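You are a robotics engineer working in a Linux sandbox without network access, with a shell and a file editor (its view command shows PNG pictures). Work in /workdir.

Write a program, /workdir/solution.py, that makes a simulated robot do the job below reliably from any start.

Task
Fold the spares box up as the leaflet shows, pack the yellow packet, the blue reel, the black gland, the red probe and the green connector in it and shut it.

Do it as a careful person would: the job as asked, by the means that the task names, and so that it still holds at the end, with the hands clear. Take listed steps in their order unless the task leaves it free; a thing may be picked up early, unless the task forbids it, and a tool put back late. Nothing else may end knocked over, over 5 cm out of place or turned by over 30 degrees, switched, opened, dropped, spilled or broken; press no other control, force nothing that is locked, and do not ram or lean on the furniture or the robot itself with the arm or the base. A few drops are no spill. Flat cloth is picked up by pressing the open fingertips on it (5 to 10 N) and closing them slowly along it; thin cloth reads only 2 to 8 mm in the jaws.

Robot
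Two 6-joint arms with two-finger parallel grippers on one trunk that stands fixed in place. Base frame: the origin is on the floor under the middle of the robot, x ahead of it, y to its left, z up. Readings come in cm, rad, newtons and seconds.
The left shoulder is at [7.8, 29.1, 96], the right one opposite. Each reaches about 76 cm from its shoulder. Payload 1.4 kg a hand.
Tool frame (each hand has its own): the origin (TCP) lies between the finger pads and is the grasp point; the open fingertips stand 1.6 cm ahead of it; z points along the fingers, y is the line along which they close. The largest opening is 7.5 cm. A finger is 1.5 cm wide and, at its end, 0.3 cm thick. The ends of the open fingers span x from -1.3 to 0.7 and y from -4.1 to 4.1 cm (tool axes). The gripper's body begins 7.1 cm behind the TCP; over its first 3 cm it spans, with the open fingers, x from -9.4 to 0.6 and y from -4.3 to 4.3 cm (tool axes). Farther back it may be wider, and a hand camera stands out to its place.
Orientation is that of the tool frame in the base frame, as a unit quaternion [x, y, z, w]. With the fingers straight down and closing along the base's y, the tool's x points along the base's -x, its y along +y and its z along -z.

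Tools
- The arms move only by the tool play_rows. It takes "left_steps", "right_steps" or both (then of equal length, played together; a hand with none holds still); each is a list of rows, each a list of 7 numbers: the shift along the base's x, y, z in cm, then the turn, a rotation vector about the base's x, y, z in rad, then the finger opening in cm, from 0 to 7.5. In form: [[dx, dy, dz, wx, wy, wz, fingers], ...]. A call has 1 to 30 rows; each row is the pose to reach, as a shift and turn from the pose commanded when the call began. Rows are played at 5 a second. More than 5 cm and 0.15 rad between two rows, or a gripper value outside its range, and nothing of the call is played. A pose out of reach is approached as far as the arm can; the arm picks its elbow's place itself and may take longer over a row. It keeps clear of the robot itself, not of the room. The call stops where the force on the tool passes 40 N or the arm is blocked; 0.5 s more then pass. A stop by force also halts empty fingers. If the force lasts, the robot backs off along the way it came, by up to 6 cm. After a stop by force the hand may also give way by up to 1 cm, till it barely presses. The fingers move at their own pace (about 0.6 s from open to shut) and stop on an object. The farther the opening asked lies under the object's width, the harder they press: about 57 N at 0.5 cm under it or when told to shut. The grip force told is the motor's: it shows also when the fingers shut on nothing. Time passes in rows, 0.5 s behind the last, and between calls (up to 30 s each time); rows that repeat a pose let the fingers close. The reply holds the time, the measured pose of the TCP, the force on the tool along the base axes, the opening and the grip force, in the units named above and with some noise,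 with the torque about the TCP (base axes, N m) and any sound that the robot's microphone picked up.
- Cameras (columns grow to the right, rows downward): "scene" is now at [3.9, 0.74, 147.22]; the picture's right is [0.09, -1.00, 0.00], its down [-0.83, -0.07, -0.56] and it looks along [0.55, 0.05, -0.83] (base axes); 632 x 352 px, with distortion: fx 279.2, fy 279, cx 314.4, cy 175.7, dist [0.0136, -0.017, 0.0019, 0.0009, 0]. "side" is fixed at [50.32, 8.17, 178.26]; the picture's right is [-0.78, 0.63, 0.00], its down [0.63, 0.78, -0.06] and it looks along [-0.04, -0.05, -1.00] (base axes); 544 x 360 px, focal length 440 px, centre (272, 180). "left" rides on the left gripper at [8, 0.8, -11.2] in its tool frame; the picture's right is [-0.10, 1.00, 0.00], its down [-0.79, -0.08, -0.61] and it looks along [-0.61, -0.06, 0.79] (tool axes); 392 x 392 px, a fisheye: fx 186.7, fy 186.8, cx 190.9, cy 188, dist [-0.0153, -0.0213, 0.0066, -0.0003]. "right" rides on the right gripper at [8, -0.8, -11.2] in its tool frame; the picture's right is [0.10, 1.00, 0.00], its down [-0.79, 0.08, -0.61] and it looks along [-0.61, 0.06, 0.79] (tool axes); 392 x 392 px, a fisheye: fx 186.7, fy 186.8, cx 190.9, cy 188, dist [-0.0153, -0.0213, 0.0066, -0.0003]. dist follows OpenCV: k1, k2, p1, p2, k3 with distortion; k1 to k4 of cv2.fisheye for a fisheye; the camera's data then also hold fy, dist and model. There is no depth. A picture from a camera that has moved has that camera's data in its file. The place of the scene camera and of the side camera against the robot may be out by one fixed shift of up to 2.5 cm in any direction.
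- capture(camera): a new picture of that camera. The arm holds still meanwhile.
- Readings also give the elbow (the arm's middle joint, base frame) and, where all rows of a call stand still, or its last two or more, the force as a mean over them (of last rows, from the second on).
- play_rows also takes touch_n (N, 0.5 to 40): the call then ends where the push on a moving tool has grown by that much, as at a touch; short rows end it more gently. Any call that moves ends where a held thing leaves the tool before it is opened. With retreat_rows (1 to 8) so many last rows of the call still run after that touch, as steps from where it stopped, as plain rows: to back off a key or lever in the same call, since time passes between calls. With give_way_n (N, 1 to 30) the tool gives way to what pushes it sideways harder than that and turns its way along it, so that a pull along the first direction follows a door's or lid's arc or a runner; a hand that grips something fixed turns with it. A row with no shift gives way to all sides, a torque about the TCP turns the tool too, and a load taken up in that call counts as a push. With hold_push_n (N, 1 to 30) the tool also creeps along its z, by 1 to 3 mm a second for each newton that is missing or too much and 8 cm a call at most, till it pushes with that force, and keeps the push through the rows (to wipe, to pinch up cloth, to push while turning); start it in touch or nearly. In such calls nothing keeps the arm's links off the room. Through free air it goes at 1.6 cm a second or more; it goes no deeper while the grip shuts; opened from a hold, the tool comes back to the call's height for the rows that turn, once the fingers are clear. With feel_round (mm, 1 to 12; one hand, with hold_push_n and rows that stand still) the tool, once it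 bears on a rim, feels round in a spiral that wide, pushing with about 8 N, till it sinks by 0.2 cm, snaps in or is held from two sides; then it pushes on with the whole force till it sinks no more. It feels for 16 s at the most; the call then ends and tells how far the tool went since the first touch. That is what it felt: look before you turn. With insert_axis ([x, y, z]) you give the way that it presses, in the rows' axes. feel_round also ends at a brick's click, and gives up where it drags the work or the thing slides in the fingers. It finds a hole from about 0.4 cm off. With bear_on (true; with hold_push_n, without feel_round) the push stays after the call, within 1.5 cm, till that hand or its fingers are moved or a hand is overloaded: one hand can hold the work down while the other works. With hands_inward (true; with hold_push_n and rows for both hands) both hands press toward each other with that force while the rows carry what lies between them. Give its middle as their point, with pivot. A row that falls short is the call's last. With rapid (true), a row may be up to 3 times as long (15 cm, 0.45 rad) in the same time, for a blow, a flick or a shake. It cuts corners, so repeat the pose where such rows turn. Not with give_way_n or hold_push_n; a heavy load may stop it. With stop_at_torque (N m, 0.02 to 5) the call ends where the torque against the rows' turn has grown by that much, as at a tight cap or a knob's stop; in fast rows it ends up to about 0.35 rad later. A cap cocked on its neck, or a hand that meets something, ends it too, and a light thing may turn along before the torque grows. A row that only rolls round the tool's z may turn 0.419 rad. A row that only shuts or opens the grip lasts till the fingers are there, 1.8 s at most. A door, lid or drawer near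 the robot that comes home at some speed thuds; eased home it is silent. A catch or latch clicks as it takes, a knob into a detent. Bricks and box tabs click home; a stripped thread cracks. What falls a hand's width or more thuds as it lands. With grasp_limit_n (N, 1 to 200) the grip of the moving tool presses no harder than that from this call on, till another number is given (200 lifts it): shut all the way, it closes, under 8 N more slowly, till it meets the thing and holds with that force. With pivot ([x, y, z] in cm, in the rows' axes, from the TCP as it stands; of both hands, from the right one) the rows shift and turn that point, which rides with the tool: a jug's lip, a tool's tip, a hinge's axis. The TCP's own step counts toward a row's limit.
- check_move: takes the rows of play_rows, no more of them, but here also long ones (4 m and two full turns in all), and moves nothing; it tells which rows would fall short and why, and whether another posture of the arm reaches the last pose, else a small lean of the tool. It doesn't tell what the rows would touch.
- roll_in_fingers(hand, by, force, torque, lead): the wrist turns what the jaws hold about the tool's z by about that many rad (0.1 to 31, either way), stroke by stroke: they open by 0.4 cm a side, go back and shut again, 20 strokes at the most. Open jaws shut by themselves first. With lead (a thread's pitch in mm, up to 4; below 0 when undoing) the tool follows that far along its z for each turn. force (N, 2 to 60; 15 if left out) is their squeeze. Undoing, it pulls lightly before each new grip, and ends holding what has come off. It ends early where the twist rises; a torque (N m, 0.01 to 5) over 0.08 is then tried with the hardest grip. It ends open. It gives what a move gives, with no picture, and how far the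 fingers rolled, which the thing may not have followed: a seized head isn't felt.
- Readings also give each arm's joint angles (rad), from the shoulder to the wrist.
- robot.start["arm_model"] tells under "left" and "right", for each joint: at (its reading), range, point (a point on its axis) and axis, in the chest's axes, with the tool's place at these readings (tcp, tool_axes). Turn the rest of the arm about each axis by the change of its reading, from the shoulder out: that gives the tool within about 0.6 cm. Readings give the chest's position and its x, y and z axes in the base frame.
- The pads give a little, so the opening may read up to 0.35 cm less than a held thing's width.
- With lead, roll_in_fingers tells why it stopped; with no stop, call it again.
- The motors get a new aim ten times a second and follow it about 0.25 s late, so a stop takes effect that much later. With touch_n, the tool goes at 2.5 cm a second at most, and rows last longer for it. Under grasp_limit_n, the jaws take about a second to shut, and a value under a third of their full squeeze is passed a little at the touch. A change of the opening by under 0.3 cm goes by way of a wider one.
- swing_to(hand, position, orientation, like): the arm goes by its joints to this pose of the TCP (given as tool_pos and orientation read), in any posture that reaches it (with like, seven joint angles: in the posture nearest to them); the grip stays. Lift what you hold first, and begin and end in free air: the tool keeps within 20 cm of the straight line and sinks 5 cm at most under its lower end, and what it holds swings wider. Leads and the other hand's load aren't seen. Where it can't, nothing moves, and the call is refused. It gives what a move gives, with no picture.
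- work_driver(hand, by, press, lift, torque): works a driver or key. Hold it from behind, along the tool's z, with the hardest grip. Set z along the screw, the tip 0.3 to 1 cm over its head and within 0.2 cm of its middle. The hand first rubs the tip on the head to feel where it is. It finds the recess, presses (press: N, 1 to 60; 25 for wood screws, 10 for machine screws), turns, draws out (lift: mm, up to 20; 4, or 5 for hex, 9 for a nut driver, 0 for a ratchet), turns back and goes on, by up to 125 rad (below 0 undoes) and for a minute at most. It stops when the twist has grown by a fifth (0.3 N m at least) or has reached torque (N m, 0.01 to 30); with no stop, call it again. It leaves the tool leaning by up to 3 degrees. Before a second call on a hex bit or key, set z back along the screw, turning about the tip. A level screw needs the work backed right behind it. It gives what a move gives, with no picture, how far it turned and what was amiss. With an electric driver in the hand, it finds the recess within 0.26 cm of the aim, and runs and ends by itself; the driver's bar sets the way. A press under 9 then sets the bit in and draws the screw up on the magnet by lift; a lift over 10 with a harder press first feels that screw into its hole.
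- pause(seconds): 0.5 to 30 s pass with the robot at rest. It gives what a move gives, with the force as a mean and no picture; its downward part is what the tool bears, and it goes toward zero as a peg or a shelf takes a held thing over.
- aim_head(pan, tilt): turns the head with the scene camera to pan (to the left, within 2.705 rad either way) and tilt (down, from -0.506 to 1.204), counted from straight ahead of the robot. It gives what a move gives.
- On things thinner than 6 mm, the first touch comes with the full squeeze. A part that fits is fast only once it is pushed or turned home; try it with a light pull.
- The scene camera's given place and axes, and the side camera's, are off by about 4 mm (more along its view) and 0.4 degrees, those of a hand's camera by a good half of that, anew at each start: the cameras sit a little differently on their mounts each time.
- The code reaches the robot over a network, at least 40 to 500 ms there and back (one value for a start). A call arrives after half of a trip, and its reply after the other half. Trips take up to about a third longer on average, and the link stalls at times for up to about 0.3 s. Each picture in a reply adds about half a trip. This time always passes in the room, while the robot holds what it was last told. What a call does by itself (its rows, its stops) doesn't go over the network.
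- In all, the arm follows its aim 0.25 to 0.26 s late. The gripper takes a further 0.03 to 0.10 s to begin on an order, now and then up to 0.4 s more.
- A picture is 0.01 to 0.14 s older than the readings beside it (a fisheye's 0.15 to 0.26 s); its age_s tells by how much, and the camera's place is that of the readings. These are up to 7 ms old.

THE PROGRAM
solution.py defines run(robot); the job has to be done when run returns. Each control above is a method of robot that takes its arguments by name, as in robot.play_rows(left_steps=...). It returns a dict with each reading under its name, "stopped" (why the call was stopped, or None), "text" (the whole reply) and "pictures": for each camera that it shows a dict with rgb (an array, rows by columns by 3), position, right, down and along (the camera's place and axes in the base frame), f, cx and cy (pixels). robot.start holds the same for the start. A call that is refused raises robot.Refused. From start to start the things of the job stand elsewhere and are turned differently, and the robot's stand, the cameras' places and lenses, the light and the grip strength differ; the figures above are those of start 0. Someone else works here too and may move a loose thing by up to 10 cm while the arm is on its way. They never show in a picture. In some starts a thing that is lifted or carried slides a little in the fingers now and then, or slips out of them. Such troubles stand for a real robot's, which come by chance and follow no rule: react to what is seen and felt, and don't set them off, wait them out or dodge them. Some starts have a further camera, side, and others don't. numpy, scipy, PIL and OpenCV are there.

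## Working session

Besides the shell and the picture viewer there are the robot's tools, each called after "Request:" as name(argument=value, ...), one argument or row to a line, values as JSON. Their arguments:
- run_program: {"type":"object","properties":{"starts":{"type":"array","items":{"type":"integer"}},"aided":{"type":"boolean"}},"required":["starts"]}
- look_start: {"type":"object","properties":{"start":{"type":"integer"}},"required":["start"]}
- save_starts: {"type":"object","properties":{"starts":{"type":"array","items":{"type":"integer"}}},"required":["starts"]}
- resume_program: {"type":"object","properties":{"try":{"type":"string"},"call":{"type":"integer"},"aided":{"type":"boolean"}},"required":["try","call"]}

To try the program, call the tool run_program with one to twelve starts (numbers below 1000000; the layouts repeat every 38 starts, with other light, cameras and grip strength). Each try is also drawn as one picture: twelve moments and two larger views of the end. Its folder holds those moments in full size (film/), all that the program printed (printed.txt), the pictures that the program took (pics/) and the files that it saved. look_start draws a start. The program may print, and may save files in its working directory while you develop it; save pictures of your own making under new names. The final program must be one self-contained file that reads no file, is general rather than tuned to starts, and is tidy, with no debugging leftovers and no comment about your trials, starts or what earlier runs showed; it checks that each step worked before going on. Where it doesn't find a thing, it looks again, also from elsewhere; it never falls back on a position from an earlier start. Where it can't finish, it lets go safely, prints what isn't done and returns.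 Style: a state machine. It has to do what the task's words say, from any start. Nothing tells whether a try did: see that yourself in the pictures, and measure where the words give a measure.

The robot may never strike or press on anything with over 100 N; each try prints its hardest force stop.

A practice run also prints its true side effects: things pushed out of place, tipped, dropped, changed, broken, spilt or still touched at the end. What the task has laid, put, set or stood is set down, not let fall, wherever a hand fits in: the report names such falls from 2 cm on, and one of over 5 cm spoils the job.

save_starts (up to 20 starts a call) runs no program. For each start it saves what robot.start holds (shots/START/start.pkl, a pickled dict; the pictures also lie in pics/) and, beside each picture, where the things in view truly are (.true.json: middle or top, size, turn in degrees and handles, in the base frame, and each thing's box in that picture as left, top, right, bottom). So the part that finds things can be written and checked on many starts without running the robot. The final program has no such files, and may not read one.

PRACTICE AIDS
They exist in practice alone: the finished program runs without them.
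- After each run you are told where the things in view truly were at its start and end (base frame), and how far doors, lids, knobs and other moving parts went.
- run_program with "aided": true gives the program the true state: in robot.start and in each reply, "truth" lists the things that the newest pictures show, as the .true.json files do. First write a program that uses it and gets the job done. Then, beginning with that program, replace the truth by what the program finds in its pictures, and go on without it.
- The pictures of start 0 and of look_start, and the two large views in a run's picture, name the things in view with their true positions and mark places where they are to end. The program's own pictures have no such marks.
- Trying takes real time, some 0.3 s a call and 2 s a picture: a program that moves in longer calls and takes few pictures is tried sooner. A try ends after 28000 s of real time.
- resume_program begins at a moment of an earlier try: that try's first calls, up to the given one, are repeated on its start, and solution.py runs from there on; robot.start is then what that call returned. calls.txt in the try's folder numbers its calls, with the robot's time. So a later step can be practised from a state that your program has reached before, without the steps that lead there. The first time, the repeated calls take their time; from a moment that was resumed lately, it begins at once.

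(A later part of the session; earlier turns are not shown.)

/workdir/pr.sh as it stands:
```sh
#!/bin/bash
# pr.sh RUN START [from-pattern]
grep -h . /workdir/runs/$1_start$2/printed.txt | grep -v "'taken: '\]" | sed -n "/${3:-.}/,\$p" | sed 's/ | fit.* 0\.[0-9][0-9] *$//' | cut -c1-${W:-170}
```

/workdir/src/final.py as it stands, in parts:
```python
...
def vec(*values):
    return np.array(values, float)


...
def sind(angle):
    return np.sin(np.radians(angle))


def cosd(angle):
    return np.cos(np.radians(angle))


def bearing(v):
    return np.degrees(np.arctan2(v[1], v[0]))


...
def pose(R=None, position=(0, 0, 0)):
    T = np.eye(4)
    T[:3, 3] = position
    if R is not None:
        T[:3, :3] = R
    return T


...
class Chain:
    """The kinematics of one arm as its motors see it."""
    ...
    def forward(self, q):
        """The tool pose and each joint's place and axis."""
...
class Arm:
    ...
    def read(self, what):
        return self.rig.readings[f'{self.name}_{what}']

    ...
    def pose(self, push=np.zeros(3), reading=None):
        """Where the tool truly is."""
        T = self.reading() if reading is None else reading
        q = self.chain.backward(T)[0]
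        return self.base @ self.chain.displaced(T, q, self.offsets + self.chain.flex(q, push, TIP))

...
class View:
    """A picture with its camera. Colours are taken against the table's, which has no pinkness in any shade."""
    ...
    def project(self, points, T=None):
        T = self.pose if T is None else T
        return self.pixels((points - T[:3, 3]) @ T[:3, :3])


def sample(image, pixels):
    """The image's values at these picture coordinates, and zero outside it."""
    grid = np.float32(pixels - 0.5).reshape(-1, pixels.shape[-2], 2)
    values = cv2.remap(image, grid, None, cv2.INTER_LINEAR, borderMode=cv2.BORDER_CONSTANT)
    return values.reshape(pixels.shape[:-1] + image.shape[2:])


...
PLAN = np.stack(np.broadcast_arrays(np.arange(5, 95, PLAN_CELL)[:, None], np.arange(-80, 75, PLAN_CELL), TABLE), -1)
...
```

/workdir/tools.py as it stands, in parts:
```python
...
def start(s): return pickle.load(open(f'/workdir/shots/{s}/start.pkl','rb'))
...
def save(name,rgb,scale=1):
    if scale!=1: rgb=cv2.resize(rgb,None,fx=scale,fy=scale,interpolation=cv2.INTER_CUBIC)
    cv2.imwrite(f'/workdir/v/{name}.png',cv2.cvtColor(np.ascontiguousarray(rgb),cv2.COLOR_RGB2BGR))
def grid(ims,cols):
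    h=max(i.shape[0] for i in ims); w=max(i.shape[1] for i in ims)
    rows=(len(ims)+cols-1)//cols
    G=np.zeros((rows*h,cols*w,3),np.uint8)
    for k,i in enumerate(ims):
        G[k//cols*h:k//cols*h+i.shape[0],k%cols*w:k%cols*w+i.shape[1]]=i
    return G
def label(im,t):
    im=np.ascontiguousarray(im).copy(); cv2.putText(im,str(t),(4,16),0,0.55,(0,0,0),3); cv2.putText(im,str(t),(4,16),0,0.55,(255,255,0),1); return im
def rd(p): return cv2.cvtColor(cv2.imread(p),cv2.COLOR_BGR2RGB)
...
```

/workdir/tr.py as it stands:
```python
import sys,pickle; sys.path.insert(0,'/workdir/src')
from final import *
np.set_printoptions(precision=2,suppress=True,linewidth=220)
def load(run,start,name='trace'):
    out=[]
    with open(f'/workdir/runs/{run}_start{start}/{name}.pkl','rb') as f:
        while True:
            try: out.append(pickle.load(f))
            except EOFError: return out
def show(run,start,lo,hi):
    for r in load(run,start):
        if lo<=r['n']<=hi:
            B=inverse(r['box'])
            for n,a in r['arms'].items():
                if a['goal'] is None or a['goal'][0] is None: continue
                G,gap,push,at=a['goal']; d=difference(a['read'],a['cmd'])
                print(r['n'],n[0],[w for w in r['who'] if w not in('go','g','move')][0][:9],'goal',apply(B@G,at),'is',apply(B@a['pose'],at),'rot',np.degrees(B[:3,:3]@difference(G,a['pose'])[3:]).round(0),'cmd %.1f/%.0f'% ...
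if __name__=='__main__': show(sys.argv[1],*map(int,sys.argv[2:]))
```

```bash
cd /workdir && python3 -c "
import json
t=json.load(open('shots/0/pics/000_scene.true.json')) if __import__('os').path.exists('shots/0/pics/000_scene.true.json') else None
import glob
print(glob.glob('shots/0/*'),glob.glob('shots/0/*/*'))
for x in t if isinstance(t,list) else t.get('things',t): print(x)
" | cut -c1-420; cat tools.py
```

```text
['shots/0/start.pkl', 'shots/0/pics'] ['shots/0/pics/000_scene.png', 'shots/0/pics/000_left.json', 'shots/0/pics/000_left.png', 'shots/0/pics/000_side.true.json', 'shots/0/pics/000_scene.json', 'shots/0/pics/000_scene.true.json', 'shots/0/pics/000_right.true.json', 'shots/0/pics/000_right.png', 'shots/0/pics/000_left.true.json', 'shots/0/pics/000_side.json', 'shots/0/pics/000_right.json', 'shots/0/pics/000_side.png']
{'name': 'spares box', 'centre': [45.8, 1.1, 72.1], 'size': [18.3, 14.3, 0.3], 'yaw': 172.0, 'tilt': 0, 'foot_top_z': [72.0, 72.3], 'box': [289, 171, 349, 233]}
{'name': 'yellow packet', 'centre': [36.3, 29.6, 73.0], 'size': [5.6, 3.4, 2.0], 'yaw': 146.0, 'tilt': 0, 'foot_top_z': [72.0, 74.0], 'box': [206, 209, 230, 232]}
{'name': 'spares box inside', 'top': [45.8, 1.0, 72.3], 'size': [15.6, 10.6], 'yaw': 172.0}
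{'name': 'blue reel', 'centre': [48.0, 29.8, 72.9], 'size': [5.2, 5.2, 1.8], 'yaw': -139.0, 'tilt': 0, 'foot_top_z': [72.0, 73.8], 'box': [219, 182, 238, 194]}
{'name': 'black gland', 'centre': [63.4, 19.1, 73.1], 'size': [2.6, 4.2, 2.3], 'yaw': -82.0, 'tilt': 0, 'foot_top_z': [72.0, 74.3]}
{'name': 'red probe', 'centre': [74.2, -30.2, 73.0], 'size': [2.3, 6.6, 2.0], 'yaw': -85.0, 'tilt': 0, 'foot_top_z': [72.0, 74.0], 'box': [412, 126, 421, 142]}
{'name': 'green connector', 'centre': [64.9, -28.4, 73.0], 'size': [4.7, 1.5, 2.1], 'yaw': -136.0, 'tilt': 0, 'foot_top_z': [72.0, 74.1], 'box': [406, 147, 422, 161]}
{'name': 'spares box right front ear', 'centre': [35.7, 12.5, 72.1], 'handles': [[36.4, 14.7, 72.1]], 'moves': 'turns', 'axis': [0.99, -0.15, 0.0], 'pivot': [35.2, 9.6, 72.1], 'now': -0.0, 'shut_open': [90.0, 0.0], 'box': [266, 219, 290, 238]}
{'name': 'surge arrester socket', 'centre': [42.0, -58.5, 74.3], 'size': [3.6, 8.2, 4.6], 'yaw': -83.0, 'tilt': 0, 'foot_top_z': [72.0, 76.6], 'box': [518, 207, 545, 242]}
{'name': 'spares box right side', 'centre': [34.2, 2.9, 72.1], 'moves': 'turns', 'axis': [0.15, 0.99, 0.0], 'pivot': [36.8, 2.5, 72.1], 'now': 0.0, 'shut_open': [90.0, 0.0], 'box': [285, 222, 338, 251]}
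{'name': 'spares box wall top', 'centre': [47.7, 13.6, 72.1], 'moves': 'turns', 'axis': [0.99, -0.15, 0.0], 'pivot': [47.6, 13.3, 72.1], 'now': -0.0, 'shut_open': [90.0, 0.0], 'box': [271, 168, 289, 218]}
{'name': 'spares box inner wall', 'centre': [48.1, 16.4, 72.1], 'handles': [[48.3, 18.1, 72.1]], 'moves': 'turns', 'axis': [0.99, -0.15, 0.0], 'pivot': [47.7, 13.9, 72.1], 'now': -0.0, 'shut_open': [90.0, 0.0], 'box': [255, 166, 288, 217]}
{'name': 'spares box front wall', 'centre': [47.2, 10.7, 72.1], 'moves': 'turns', 'axis': [0.99, -0.15, 0.0], 'pivot': [46.9, 8.2, 72.1], 'now': -0.0, 'shut_open': [90.0, 0.0], 'box': [272, 167, 305, 222]}
{'name': 'black plug-in fuse', 'centre': [40.0, -66.0, 73.1], 'size': [1.6, 4.4, 2.2], 'yaw': -86.0, 'tilt': 0, 'foot_top_z': [72.0, 74.2], 'box': [559, 232, 574, 244]}
{'name': 'spares box lid flap', 'centre': [41.7, -26.2, 72.1], 'handles': [[41.5, -27.6, 72.1]], 'moves': 'turns', 'axis': [-0.99, 0.15, 0.0], 'pivot': [42.1, -24.2, 72.1], 'now': 0.0, 'shut_open': [90.0, 0.0], 'box': [406, 193, 423, 245]}
{'name': 'spares box right back ear', 'centre': [32.8, -6.7, 72.1], 'handles': [[32.9, -9.0, 72.1]], 'moves': 'turns', 'axis': [-0.99, 0.15, 0.0], 'pivot': [33.2, -3.9, 72.1], 'now': 0.0, 'shut_open': [90.0, 0.0], 'box': [335, 234, 358, 253]}
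import pickle, json, numpy as np, cv2, glob
def start(s): return pickle.load(open(f'/workdir/shots/{s}/start.pkl','rb'))
def truth(s):
    T={}
    for f in glob.glob(f'/workdir/shots/{s}/pics/*.true.json'):
        for t in json.load(open(f))['things']: T[t['name']]=t
    return T
def save(name,rgb,scale=1):
    if scale!=1: rgb=cv2.resize(rgb,None,fx=scale,fy=scale,interpolation=cv2.INTER_CUBIC)
    cv2.imwrite(f'/workdir/v/{name}.png',cv2.cvtColor(np.ascontiguousarray(rgb),cv2.COLOR_RGB2BGR))
def grid(ims,cols):
    h=max(i.shape[0] for i in ims); w=max(i.shape[1] for i in ims)
    rows=(len(ims)+cols-1)//cols
    G=np.zeros((rows*h,cols*w,3),np.uint8)
    for k,i in enumerate(ims):
        G[k//cols*h:k//cols*h+i.shape[0],k%cols*w:k%cols*w+i.shape[1]]=i
    return G
def label(im,t):
    im=np.ascontiguousarray(im).copy(); cv2.putText(im,str(t),(4,16),0,0.55,(0,0,0),3); cv2.putText(im,str(t),(4,16),0,0.55,(255,255,0),1); return im
def rd(p): return cv2.cvtColor(cv2.imread(p),cv2.COLOR_BGR2RGB)
def pic(p):
    d=json.load(open(p[:-4]+'.json')); d={k:(np.array(v) if isinstance(v,list) else v) for k,v in d.items()}; d['rgb']=rd(p); return d
def last(): return sorted(glob.glob('/workdir/runs/*'))[-1]
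```

View /workdir/v/s0leaf.png

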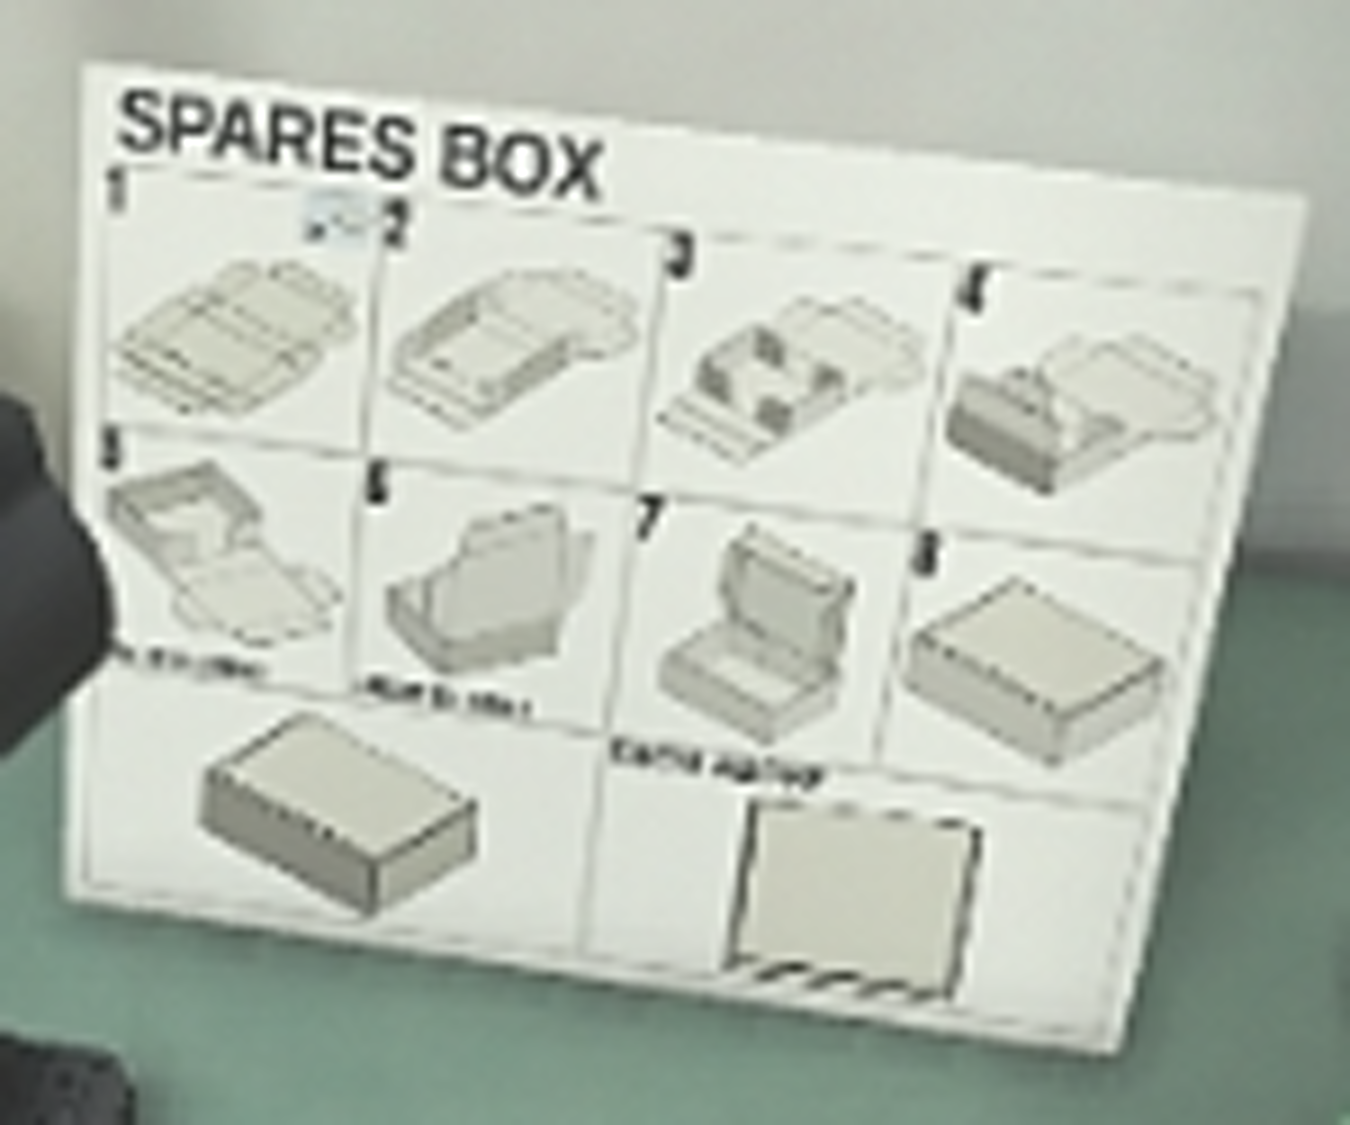

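View /workdir/runs/057_start33/film.png

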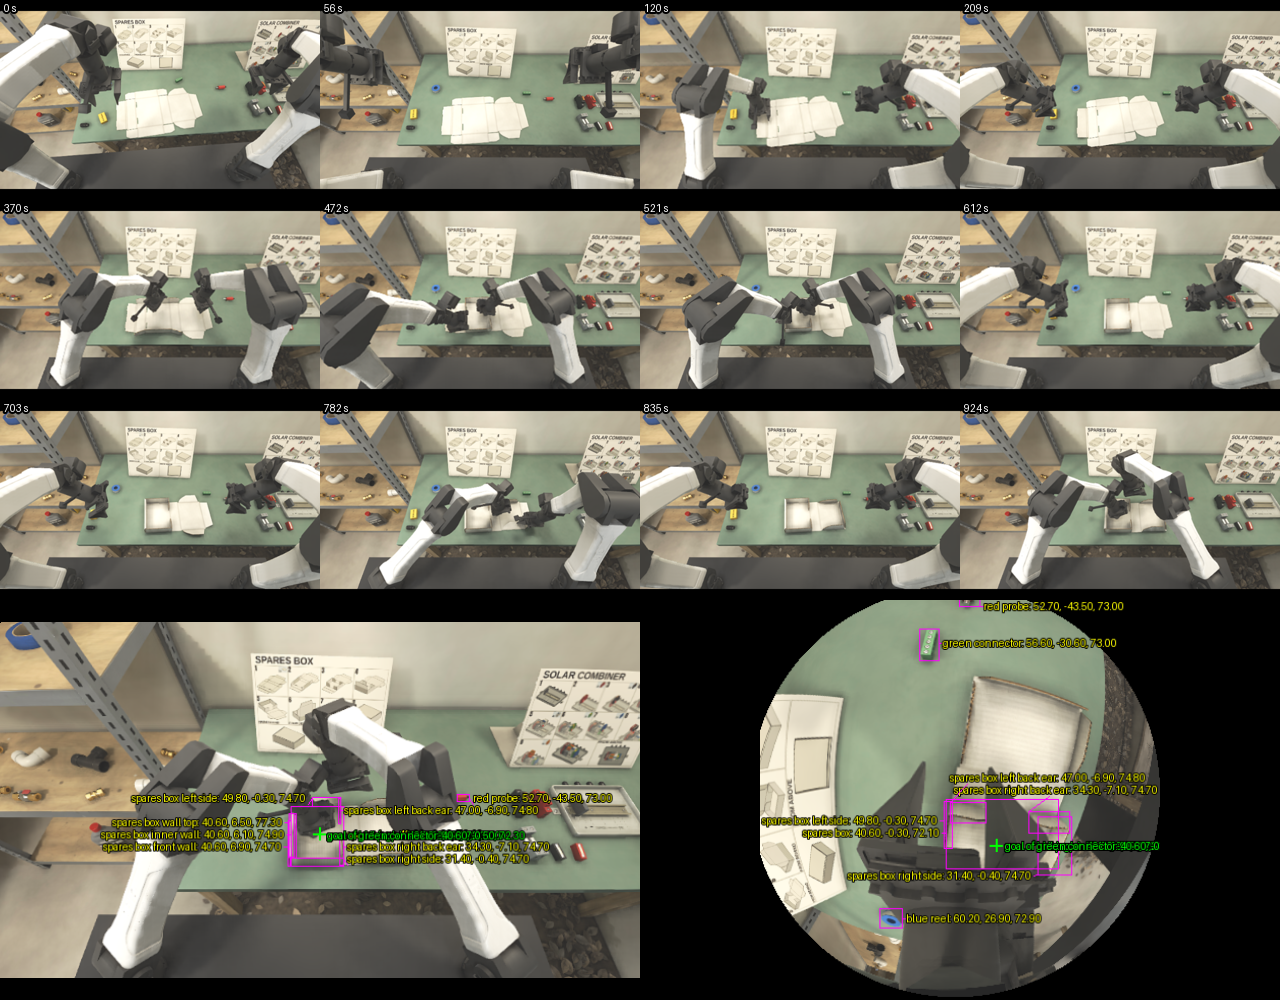

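```bash
cd /workdir && W=140 ./pr.sh 057 1 'push_over right left wing' | head -24; python3 tr.py 057 1 527 560 | grep -v 'watch\|travel' | cut -c1-170 | head -24; echo; python3 tr.py 057 33 404 425 | grep -v 'watch\|travel' | cut -c1-170
```

```text
push_over right left wing 172 16 9.5 4
   <right (-10, 18, 180) 2.6>
     peak LW=172 RW=22 FL=24 @39.8,-0.8,181 t0 gap 0.00 f0 [0.8, -0.6, 18.9] [2.7, 0.1, 10.5]
  look 978s FW=90 WT=80 IW=99 FL=24 LS=89? LFE=90 LBE=93? LW=101 RS=90? RFE=90 RBE=93? RW=22 @39.8,-0.8,181 t0
push_over right right wing 172 16 9.5 4
   <right (10, 18, 90) 2.1>
     peak LW=101 RW=22 FL=24 @39.8,-0.8,181 t0 gap 0.00 f0 [-1.5, 1.0, 20.2] [-2.2, -3.6, 12.1]
  look 1024s FW=90 WT=80 IW=99 FL=24 LS=89? LFE=90 LBE=93? LW=101 RS=90? RFE=90 RBE=93? RW=22 @39.8,-0.8,181 t0
push_over right right wing 172 16 9.5 4
   <right (10, 18, 90) 2.3>
     peak LW=101 RW=22 FL=24 @39.8,-0.8,181 t0 gap 0.00 f0 [-0.5, 0.9, 20.1] [-2.6, -2.2, 11.0]
  look 1071s FW=90 WT=80 IW=99 FL=24 LS=89? LFE=90 LBE=93? LW=101 RS=90? RFE=90 RBE=93? RW=22 @39.8,-0.8,181 t0
push_over right right wing 172 16 9.5 4
   <right (10, 18, 90) 2.2>
     peak LW=101 RW=22 FL=24 @39.8,-0.8,181 t0 gap 0.00 f0 [-1.0, -0.1, 21.9] [-3.3, -2.7, 11.1]
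  look 1118s FW=90 WT=80 IW=99 FL=24 LS=89? LFE=90 LBE=93? LW=101 RS=90? RFE=90 RBE=93? RW=22 @39.8,-0.8,181 t0
push_over right flap 174 20 9.5 4
   <right (25, 0, 90) 3.9>
     peak LW=101 RW=22 FL=172 @39.8,-0.8,181 t0 gap 0.00 f0 [-0.8, 0.5, 20.5] [-0.7, 0.5, 8.3]
  look 1159s FW=90 WT=80 IW=99 FL=101 LS=89? LFE=90 LBE=93? LW=101 RS=90? RFE=90 RBE=93? RW=22 @39.8,-0.8,181 t0
lift_lid
   <right ('left wing', 30) 0.9>
   ! 602 ['the left forearm leant on something, up to 12 N: ']
  look 1193s FW=90 WT=80 IW=99 FL=101 LS=89? LFE=90 LBE=93? LW=101 RS=90? RFE=90 RBE=93? RW=22 @39.8,-0.8,181 t0 | fit 0.03 0.04 1.6 n371 0.
528 r settle goal [14.52 21.    2.29] is [14.19 20.97  2.44] rot [-0.  0.  0.] cmd 0.4/0 gap 0 0.01 0.0 F [ 1. -0.  1.] 
529 r settle goal [14.52 21.    2.29] is [14.52 21.02  2.29] rot [-0. -0.  0.] cmd 0.3/0 gap 0 0.01 0.1 F [ 0. -0.  1.] 
530 r push_over goal [ 5.88 21.    0.85] is [ 6.37 22.37  0.23] rot [ 4. -1. -1.] cmd 1.8/3 gap 0 0.01 0.1 F [ 1.  3. 12.] 
533 r push_over goal [10.62 21.    9.14] is [10.69 21.24  9.04] rot [ 0. -0. -0.] cmd 0.3/0 gap 0 0.01 0.0 F [-1. -0. -1.] 
534 l rise goal [0.25 9.09 7.7 ] is [0.47 9.2  7.36] rot [-0. -0.  0.] cmd 0.4/0 gap None 0.0 0.1 F [ 2. -1.  1.] 
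540 l settle goal [ 0.   10.5   1.08] is [-0.06 10.67  1.5 ] rot [ 0. -0. -0.] cmd 0.5/1 gap 0 0.0 0.0 F [-1.  0.  0.] 
541 l settle goal [ 0.   10.5   1.08] is [ 0.13 10.33  0.9 ] rot [-0.  0.  0.] cmd 0.2/0 gap 0 0.0 0.0 F [-1. -1.  0.] 
542 l settle goal [ 0.   10.5   1.08] is [-0.08 10.46  1.11] rot [0. 0. 0.] cmd 0.2/0 gap 0 0.0 0.0 F [ 0. -0.  0.] 
544 l press goal [ 0.   10.5   0.28] is [-0.23 10.45  0.37] rot [-0.  0.  0.] cmd 11.0/15 gap 0 0.0 0.0 F [ 0.  0. 21.] 
546 r settle goal [14.52 21.    2.29] is [14.33 21.08  2.45] rot [0. 0. 0.] cmd 0.3/0 gap 0 0.01 0.1 F [ 1. -1.  1.] 
547 r settle goal [14.52 21.    2.29] is [14.5  21.03  2.22] rot [-0. -0. -0.] cmd 0.2/0 gap 0 0.01 0.0 F [ 0.  0. -0.] 
548 r push_over goal [ 5.88 21.    0.85] is [ 6.33 22.25  0.23] rot [ 4. -1. -1.] cmd 1.8/3 gap 0 0.01 0.1 F [ 2.  2. 12.] 
551 r push_over goal [10.62 21.    9.14] is [10.66 20.99  8.99] rot [ 0. -0. -0.] cmd 0.2/0 gap 0 0.01 0.0 F [ 1. -0. -0.] 
552 l rise goal [0.14 9.03 7.7 ] is [0.31 9.31 7.39] rot [-0.  0.  0.] cmd 0.5/0 gap None 0.0 0.2 F [-2.  1. -0.] 
558 l settle goal [-0.   10.5   1.08] is [ 0.1  10.51  1.51] rot [ 0.  0. -0.] cmd 0.4/0 gap 0 0.0 0.0 F [-2. -0.  1.] 
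559 l settle goal [-0.   10.5   1.08] is [ 0.19 10.36  0.99] rot [-0. -0. -0.] cmd 0.4/0 gap 0 0.0 0.1 F [ 0. -1.  0.] 
560 l settle goal [-0.   10.5   1.08] is [-0.   10.51  1.03] rot [0. 0. 0.] cmd 0.3/0 gap 0 0.0 0.0 F [ 1. -1. -0.] 

405 r settle goal [14.25 21.    2.59] is [14.1  20.96  2.62] rot [-0.  0. -0.] cmd 0.2/0 gap 0 0.0 28.2 F [1. 0. 0.] 
406 r settle goal [14.25 21.    2.59] is [14.1  20.97  2.62] rot [-0.  0. -0.] cmd 0.3/0 gap 0 0.0 28.0 F [0. 1. 0.] 
407 r settle goal [14.25 21.    2.59] is [14.42 21.05  2.5 ] rot [ 0. -0.  0.] cmd 0.1/0 gap 0 0.0 28.2 F [-0.  1.  0.] 
408 r settle goal [14.25 21.    2.59] is [14.44 21.    2.54] rot [ 0. -0.  0.] cmd 0.1/0 gap 0 0.0 27.9 F [ 0.  0. -0.] 
409 r settle goal [14.25 21.    2.59] is [14.3  21.03  2.56] rot [ 0. -0.  0.] cmd 0.1/0 gap 0 0.0 28.2 F [-0.  1. -1.] 
410 r push_over goal [ 5.88 21.    0.85] is [ 5.46 21.58  0.89] rot [ 2.  1. -0.] cmd 2.7/6 gap 0 0.0 28.1 F [ 1. -1.  9.] 
413 r push_over goal [10.62 21.    9.14] is [10.85 21.14  8.91] rot [ 0. -0. -0.] cmd 0.3/0 gap 0 0.0 27.8 F [-1. -0. -1.] 
414 l rise goal [0.17 9.22 7.56] is [0.26 9.13 7.28] rot [-0. -0.  0.] cmd 0.3/0 gap None 0.04 0.0 F [ 2. -2. -0.] 
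420 l settle goal [-0.   14.5   1.08] is [-0.22 14.62  1.57] rot [0. 0. 0.] cmd 0.6/0 gap 0 0.04 0.0 F [-1.  1. -0.] 
421 l settle goal [-0.   14.5   1.08] is [ 0.17 14.47  0.83] rot [-0. -0. -0.] cmd 0.2/0 gap 0 0.04 0.1 F [ 3. -2.  0.] 
422 l settle goal [-0.   14.5   1.08] is [ 0.1  14.45  1.01] rot [-0. -0.  0.] cmd 0.2/0 gap 0 0.04 0.0 F [ 0. -1.  1.] 
424 l press goal [-0.   14.5   0.28] is [ 0.07 14.73  0.27] rot [ 0. -0. -0.] cmd 13.5/20 gap 0 0.04 0.3 F [ 0.  0. 21.] 
```

```bash
cd /workdir && W=150 ./pr.sh 057 20 | tail -42 | head -42; for s in 33 1 8 14 15 20; do grep -A1 '^drag' runs/057_start$s/printed.txt | grep look | sed 's/.*@/@/; s/|.*//' | tr '\n' ' '; echo; done
```

```text
drag 
  look 270s WT=24 LS=30? @37.8,4.9,187 t0
pinch_up left right side 0.2
   <left (-1, -10, 0) 2.2>
  look 302s WT=24 LS=30? RS=22? @37.7,4.9,187 t0
push_over left left side 153 18 16 8
   <left (0, 18, 150) 2.6>
  look 360s WT=24 LS=81? RS=22? @37.7,4.8,187 t0
push_over right right side 153 18 16 8
   <right (-20, 18, -90) 1.6>
  look 412s WT=24 LS=81? RS=88? RFE=-13 RBE=-14 @37.7,4.9,188 t0
drag 
  look 441s WT=24 LS=81? RS=88? RFE=-13 RBE=-14 @39.3,0.0,180 t0
fold_ear right left back ear
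   <right (30, -3, 90, 0) 3.4>
fold_ear right right back ear
   <right (30, 20, 0, 0) 1.6>
  look 503s WT=24 LS=82? LBE=96? RS=88 RFE=-13 RBE=96? @39.8,0.2,182 t0
fold_ear left left front ear
   <left (30, 5, 90, 8) 2.1>
fold_ear left right front ear
   <left (30, 12, 0, 8) 1.9>
  look 564s WT=23 LS=82? LFE=95? LBE=96? RS=89 RFE=-5 RBE=96? @41.5,-0.1,173 t0
drag 
  look 594s WT=23 LS=81? LFE=95 LBE=96? RS=88 RFE=-5 RBE=96? @40.2,-0.2,178 t0
fold_ear left right front ear
   <left (30, 20, 0, 8) 1.8>
  look 632s WT=23 LS=81? LFE=95? LBE=96? RS=89 RFE=-5 RBE=96? @42.0,-0.9,168 t0
drag 
  look 662s WT=23 LS=81? LFE=95 LBE=96? RS=88 RFE=-5 RBE=96? @39.9,-0.2,173 t0
drag 
  look 692s WT=23 LS=81? LFE=95 LBE=96? RS=88? RFE=-5 RBE=96? @39.5,0.1,178 t0
fold_ear left right front ear
   <left (30, 20, 0, 8) 1.9>
  look 731s WT=23 LS=81? LFE=94? LBE=96? RS=89 RFE=-5 RBE=96? @40.9,-0.3,170 t0
drag 
  look 757s WT=23 LS=81? LFE=94 LBE=96? RS=88? RFE=-5 RBE=96? @40.1,0.1,176 t0
fold_ear left right front ear
   <left (30, 20, 0, 8) 1.9>
  look 793s WT=22 LS=81? LFE=94? LBE=96? RS=89 RFE=-4 RBE=96? @41.7,-0.4,167 t0
STUCK folding in the front ears failed
END sim 793 real 556 cpu 31 
@39.2,4.7,188 t0  @40.5,-0.2,181 t0  @40.4,-0.3,180 t0  
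@40.7,4.1,177 t0  @38.4,4.2,184 t0  @37.6,4.1,187 t0  @39.8,3.9,187 t0  @37.5,4.1,187 t0  @39.3,-0.5,181 t0  
@38.2,4.5,184 t0  @39.3,-0.1,180 t0  @39.2,-0.6,181 t0  @39.4,-0.7,180 t0  
@39.4,5.2,180 t0  @38.9,5.0,187 t0  @40.4,0.1,181 t0  @40.2,0.1,180 t0  
@40.1,-4.6,343 t0  @38.4,-4.0,350 t0  @39.7,1.0,0 t0  @39.9,0.7,358 t0  @39.5,1.2,359 t0  
@39.2,3.6,185 t0  @37.8,4.9,187 t0  @39.3,0.0,180 t0  @40.2,-0.2,178 t0  @39.9,-0.2,173 t0  @39.5,0.1,178 t0  @40.1,0.1,176 t0  
```

```bash
cd /workdir && grep -n "forearm\|STOP\|table front" runs/057_start15/printed.txt | cut -c1-170 | head -20; python3 - <<'E'
from tools import *
ims=[label(rd(f'shots/{s}/pics/000_scene.png'),s) for s in (15,36,13,20,28,37)]
save('a',grid(ims,2))
E
```

```text
1:table front 25.5 left 36.0 leaflet 70.5 G [ 0.2 -0.8] t=8
70:   STOP 321 row 30 (right hand): the held thing left the tool; the commanded pose [-0.7, 0.2, -0.1] [0.4, 0.5, -0.1]
71:   STOP 322 row 3 (right hand): the held thing left the tool; the commanded pose  [0.8, -1.1, -1.1] [0.5, 0.4, 0.0]
83:   STOP 349 row 11 (left hand): the force on the tool passed its limit at 40 N (t [0.4, 0.5, 1.2] [0.4, -0.5, -0.7]
101:   STOP 429 row 9 (left hand): the held thing left the tool; the commanded pose i [2.2, 0.2, -0.5] [-0.8, -0.4, -0.7]
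122:   ! 528 ['the left forearm leant on something, up to 12 N: ']
123:   STOP 528 row 14 (left hand): the arm was blocked; the commanded pose is now th [-0.6, -0.2, -0.5] [2.1, 2.9, -0.6]
125:   ! 529 ['the left forearm leant on something, up to 11 N: ']
126:   STOP 529 row 4 (left hand): the arm was blocked; the commanded pose is now the [0.9, -0.6, 0.3] [1.0, 0.7, -0.2]
```

View /workdir/v/a.png

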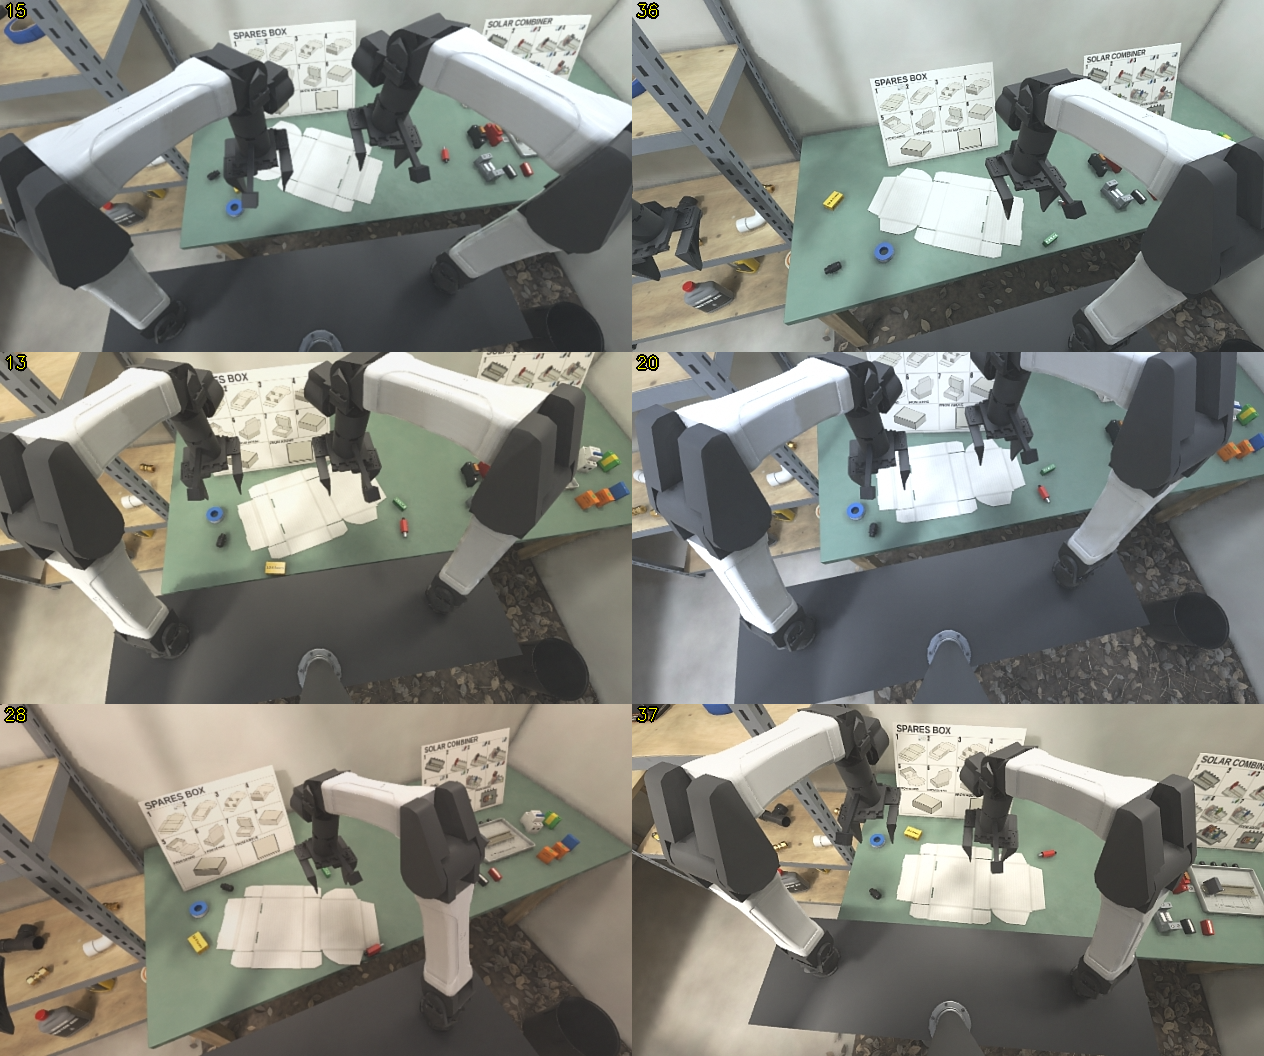

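```bash
cd /workdir && python3 - <<'E'
from tr import *
import tools
S=tools.start(15); ch=Chain(S['arm_model']['left'],1)
for r in load('057',15):
    if r['n'] in (527,528,529):
        a=r['arms']['left']; q=np.array(a['q'])[[0,1,3,4,5,6]]; T,p,ax=ch.forward(q); print(r['n'],r['who'],q); print(p.round(1).tolist(),T[:3,3],T[:3,2])
# azimuth of upright in scene pictures
class R: pass
rows=[]
for s,pix in ((15,[(95,0),(183,172)]),(36,[(672-632,8),(796-632,243)]),(28,[(32,712-704),(148,855-704)]),(37,[(722-632,712-704),(852-632,865-704)])):
    S=tools.start(s); v=View(S['pictures']['scene'],None); az=[]
    G=PLAN.reshape(-1,3)
    for u in pix:
        d=v.pose[:3,:3]@np.r_[(vec(*u)-v.centre)/v.focal,1]; az.append(bearing(d))
    # table corner
    m=sample(np.uint8(v.table)*255,v.project(PLAN))>127
    m=cv2.morphologyEx(np.uint8(m),cv2.MORPH_OPEN,np.ones((5,5)))>0
    x,y=PLAN[...,0],PLAN[...,1]
    fe=np.percentile(np.where(m,x,99).min(0)[np.abs(y[0])<30],40); le=np.percentile(np.where(m,y,-99).max(1)[np.abs(x[:,0]-fe-20)<15],70)
    print(s,np.round(az,1),'cam',v.pose[:3,3],'front',fe,'left',le); rows.append((np.mean(az),v.pose[0,3]-fe,v.pose[1,3]-le))
A=np.array([[-sind(a),cosd(a)] for a,_,_ in rows]); b=np.array([-sind(a)*x+cosd(a)*y for a,x,y in rows]); print(np.linalg.lstsq(A,b,rcond=None)[:2])
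E
```

```text
527 ['go', 'press', 'hold_down', 'wings', 'run'] [-0.26  0.01  2.    1.14  1.01 -1.7 ]
[[6.0, 30.0, 91.9], [7.9, 30.5, 96.0], [8.2, 30.6, 122.4], [32.1, 36.9, 117.4], [35.8, 37.8, 109.9], [32.5, 35.0, 107.0]] [33.69 31.94 93.56] [ 0.13 -0.52 -0.85]
528 ['travel', 'travel', 'push_over', 'g', 'wings'] [-0.23  0.58  1.6   1.03  1.19 -0.36]
[[6.0, 30.0, 91.9], [7.9, 30.5, 96.0], [22.1, 33.8, 118.0], [45.0, 39.1, 108.7], [48.3, 39.8, 101.0], [44.5, 37.6, 98.1]] [40.31 33.05 85.69] [ 0.02 -0.38 -0.92]
529 ['go', 'rise', 'recover', 'g', 'run'] [-0.24  0.57  1.57  1.1   1.19 -0.37]
[[6.0, 30.0, 91.9], [7.9, 30.5, 96.0], [21.9, 33.8, 118.2], [45.0, 39.4, 109.9], [48.1, 40.1, 102.1], [44.3, 37.8, 99.2]] [39.82 33.23 86.99] [-0.01 -0.39 -0.92]
15 [30.1 38.3] cam [  3.1   -1.16 146.52] front 25.5 left 35.5
36 [26.7 34.3] cam [  4.49  -2.43 148.23] front 31.0 left 31.5
28 [21.8 20.5] cam [  3.78  -3.35 147.76] front 25.0 left 31.0
37 [45.3 42.9] cam [  2.61   0.5  146.06] front 22.0 left 36.0
(array([-15.3 , -30.66]), array([11.28]))
```

```bash
cd /workdir && cat >> tr.py <<'E'
def getview(d):
    p=dict(d['pic']); p['rgb']=cv2.imdecode(d['png'],1); v=View(p,None); v.arm=d['arm']; v.pose=d['pose']; v.raw=p; v.tools=d['tools']; return v
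E
python3 - <<'E'
from tr import *
import tools
ims=[]
for s,fe,le in ((15,25.5,36),(20,0,0),(33,0,0),(8,0,0)):
    L=[l for l in load('057',s,'log') if l['kind']=='parts'][0]; v=getview(L['views'][0]); im=v.raw['rgb'].copy()
    t=open(f'runs/057_start{s}/printed.txt').read().split('table front ')[1].split(); fe,le=float(t[0]),float(t[2]); print(s,fe,le,t[4])
    im=cv2.resize(im,None,fx=2,fy=2,interpolation=cv2.INTER_CUBIC)
    for dx,c in ((10,(255,0,0)),(20,(0,255,0)),(30,(0,0,255))):
        p=v.project(np.array([(fe+dx,le+6,z) for z in range(72,125,4)]))*2
        for q in p: cv2.circle(im,tuple(np.int32(q)),2,c,-1)
    ims.append(im[:,:640])
tools.save('a',tools.grid(ims,2))
E
```

```text
15 25.5 36.0 70.5
20 25.5 32.0 64.5
33 24.5 42.0 69.5
8 20.5 47.0 57.6
```

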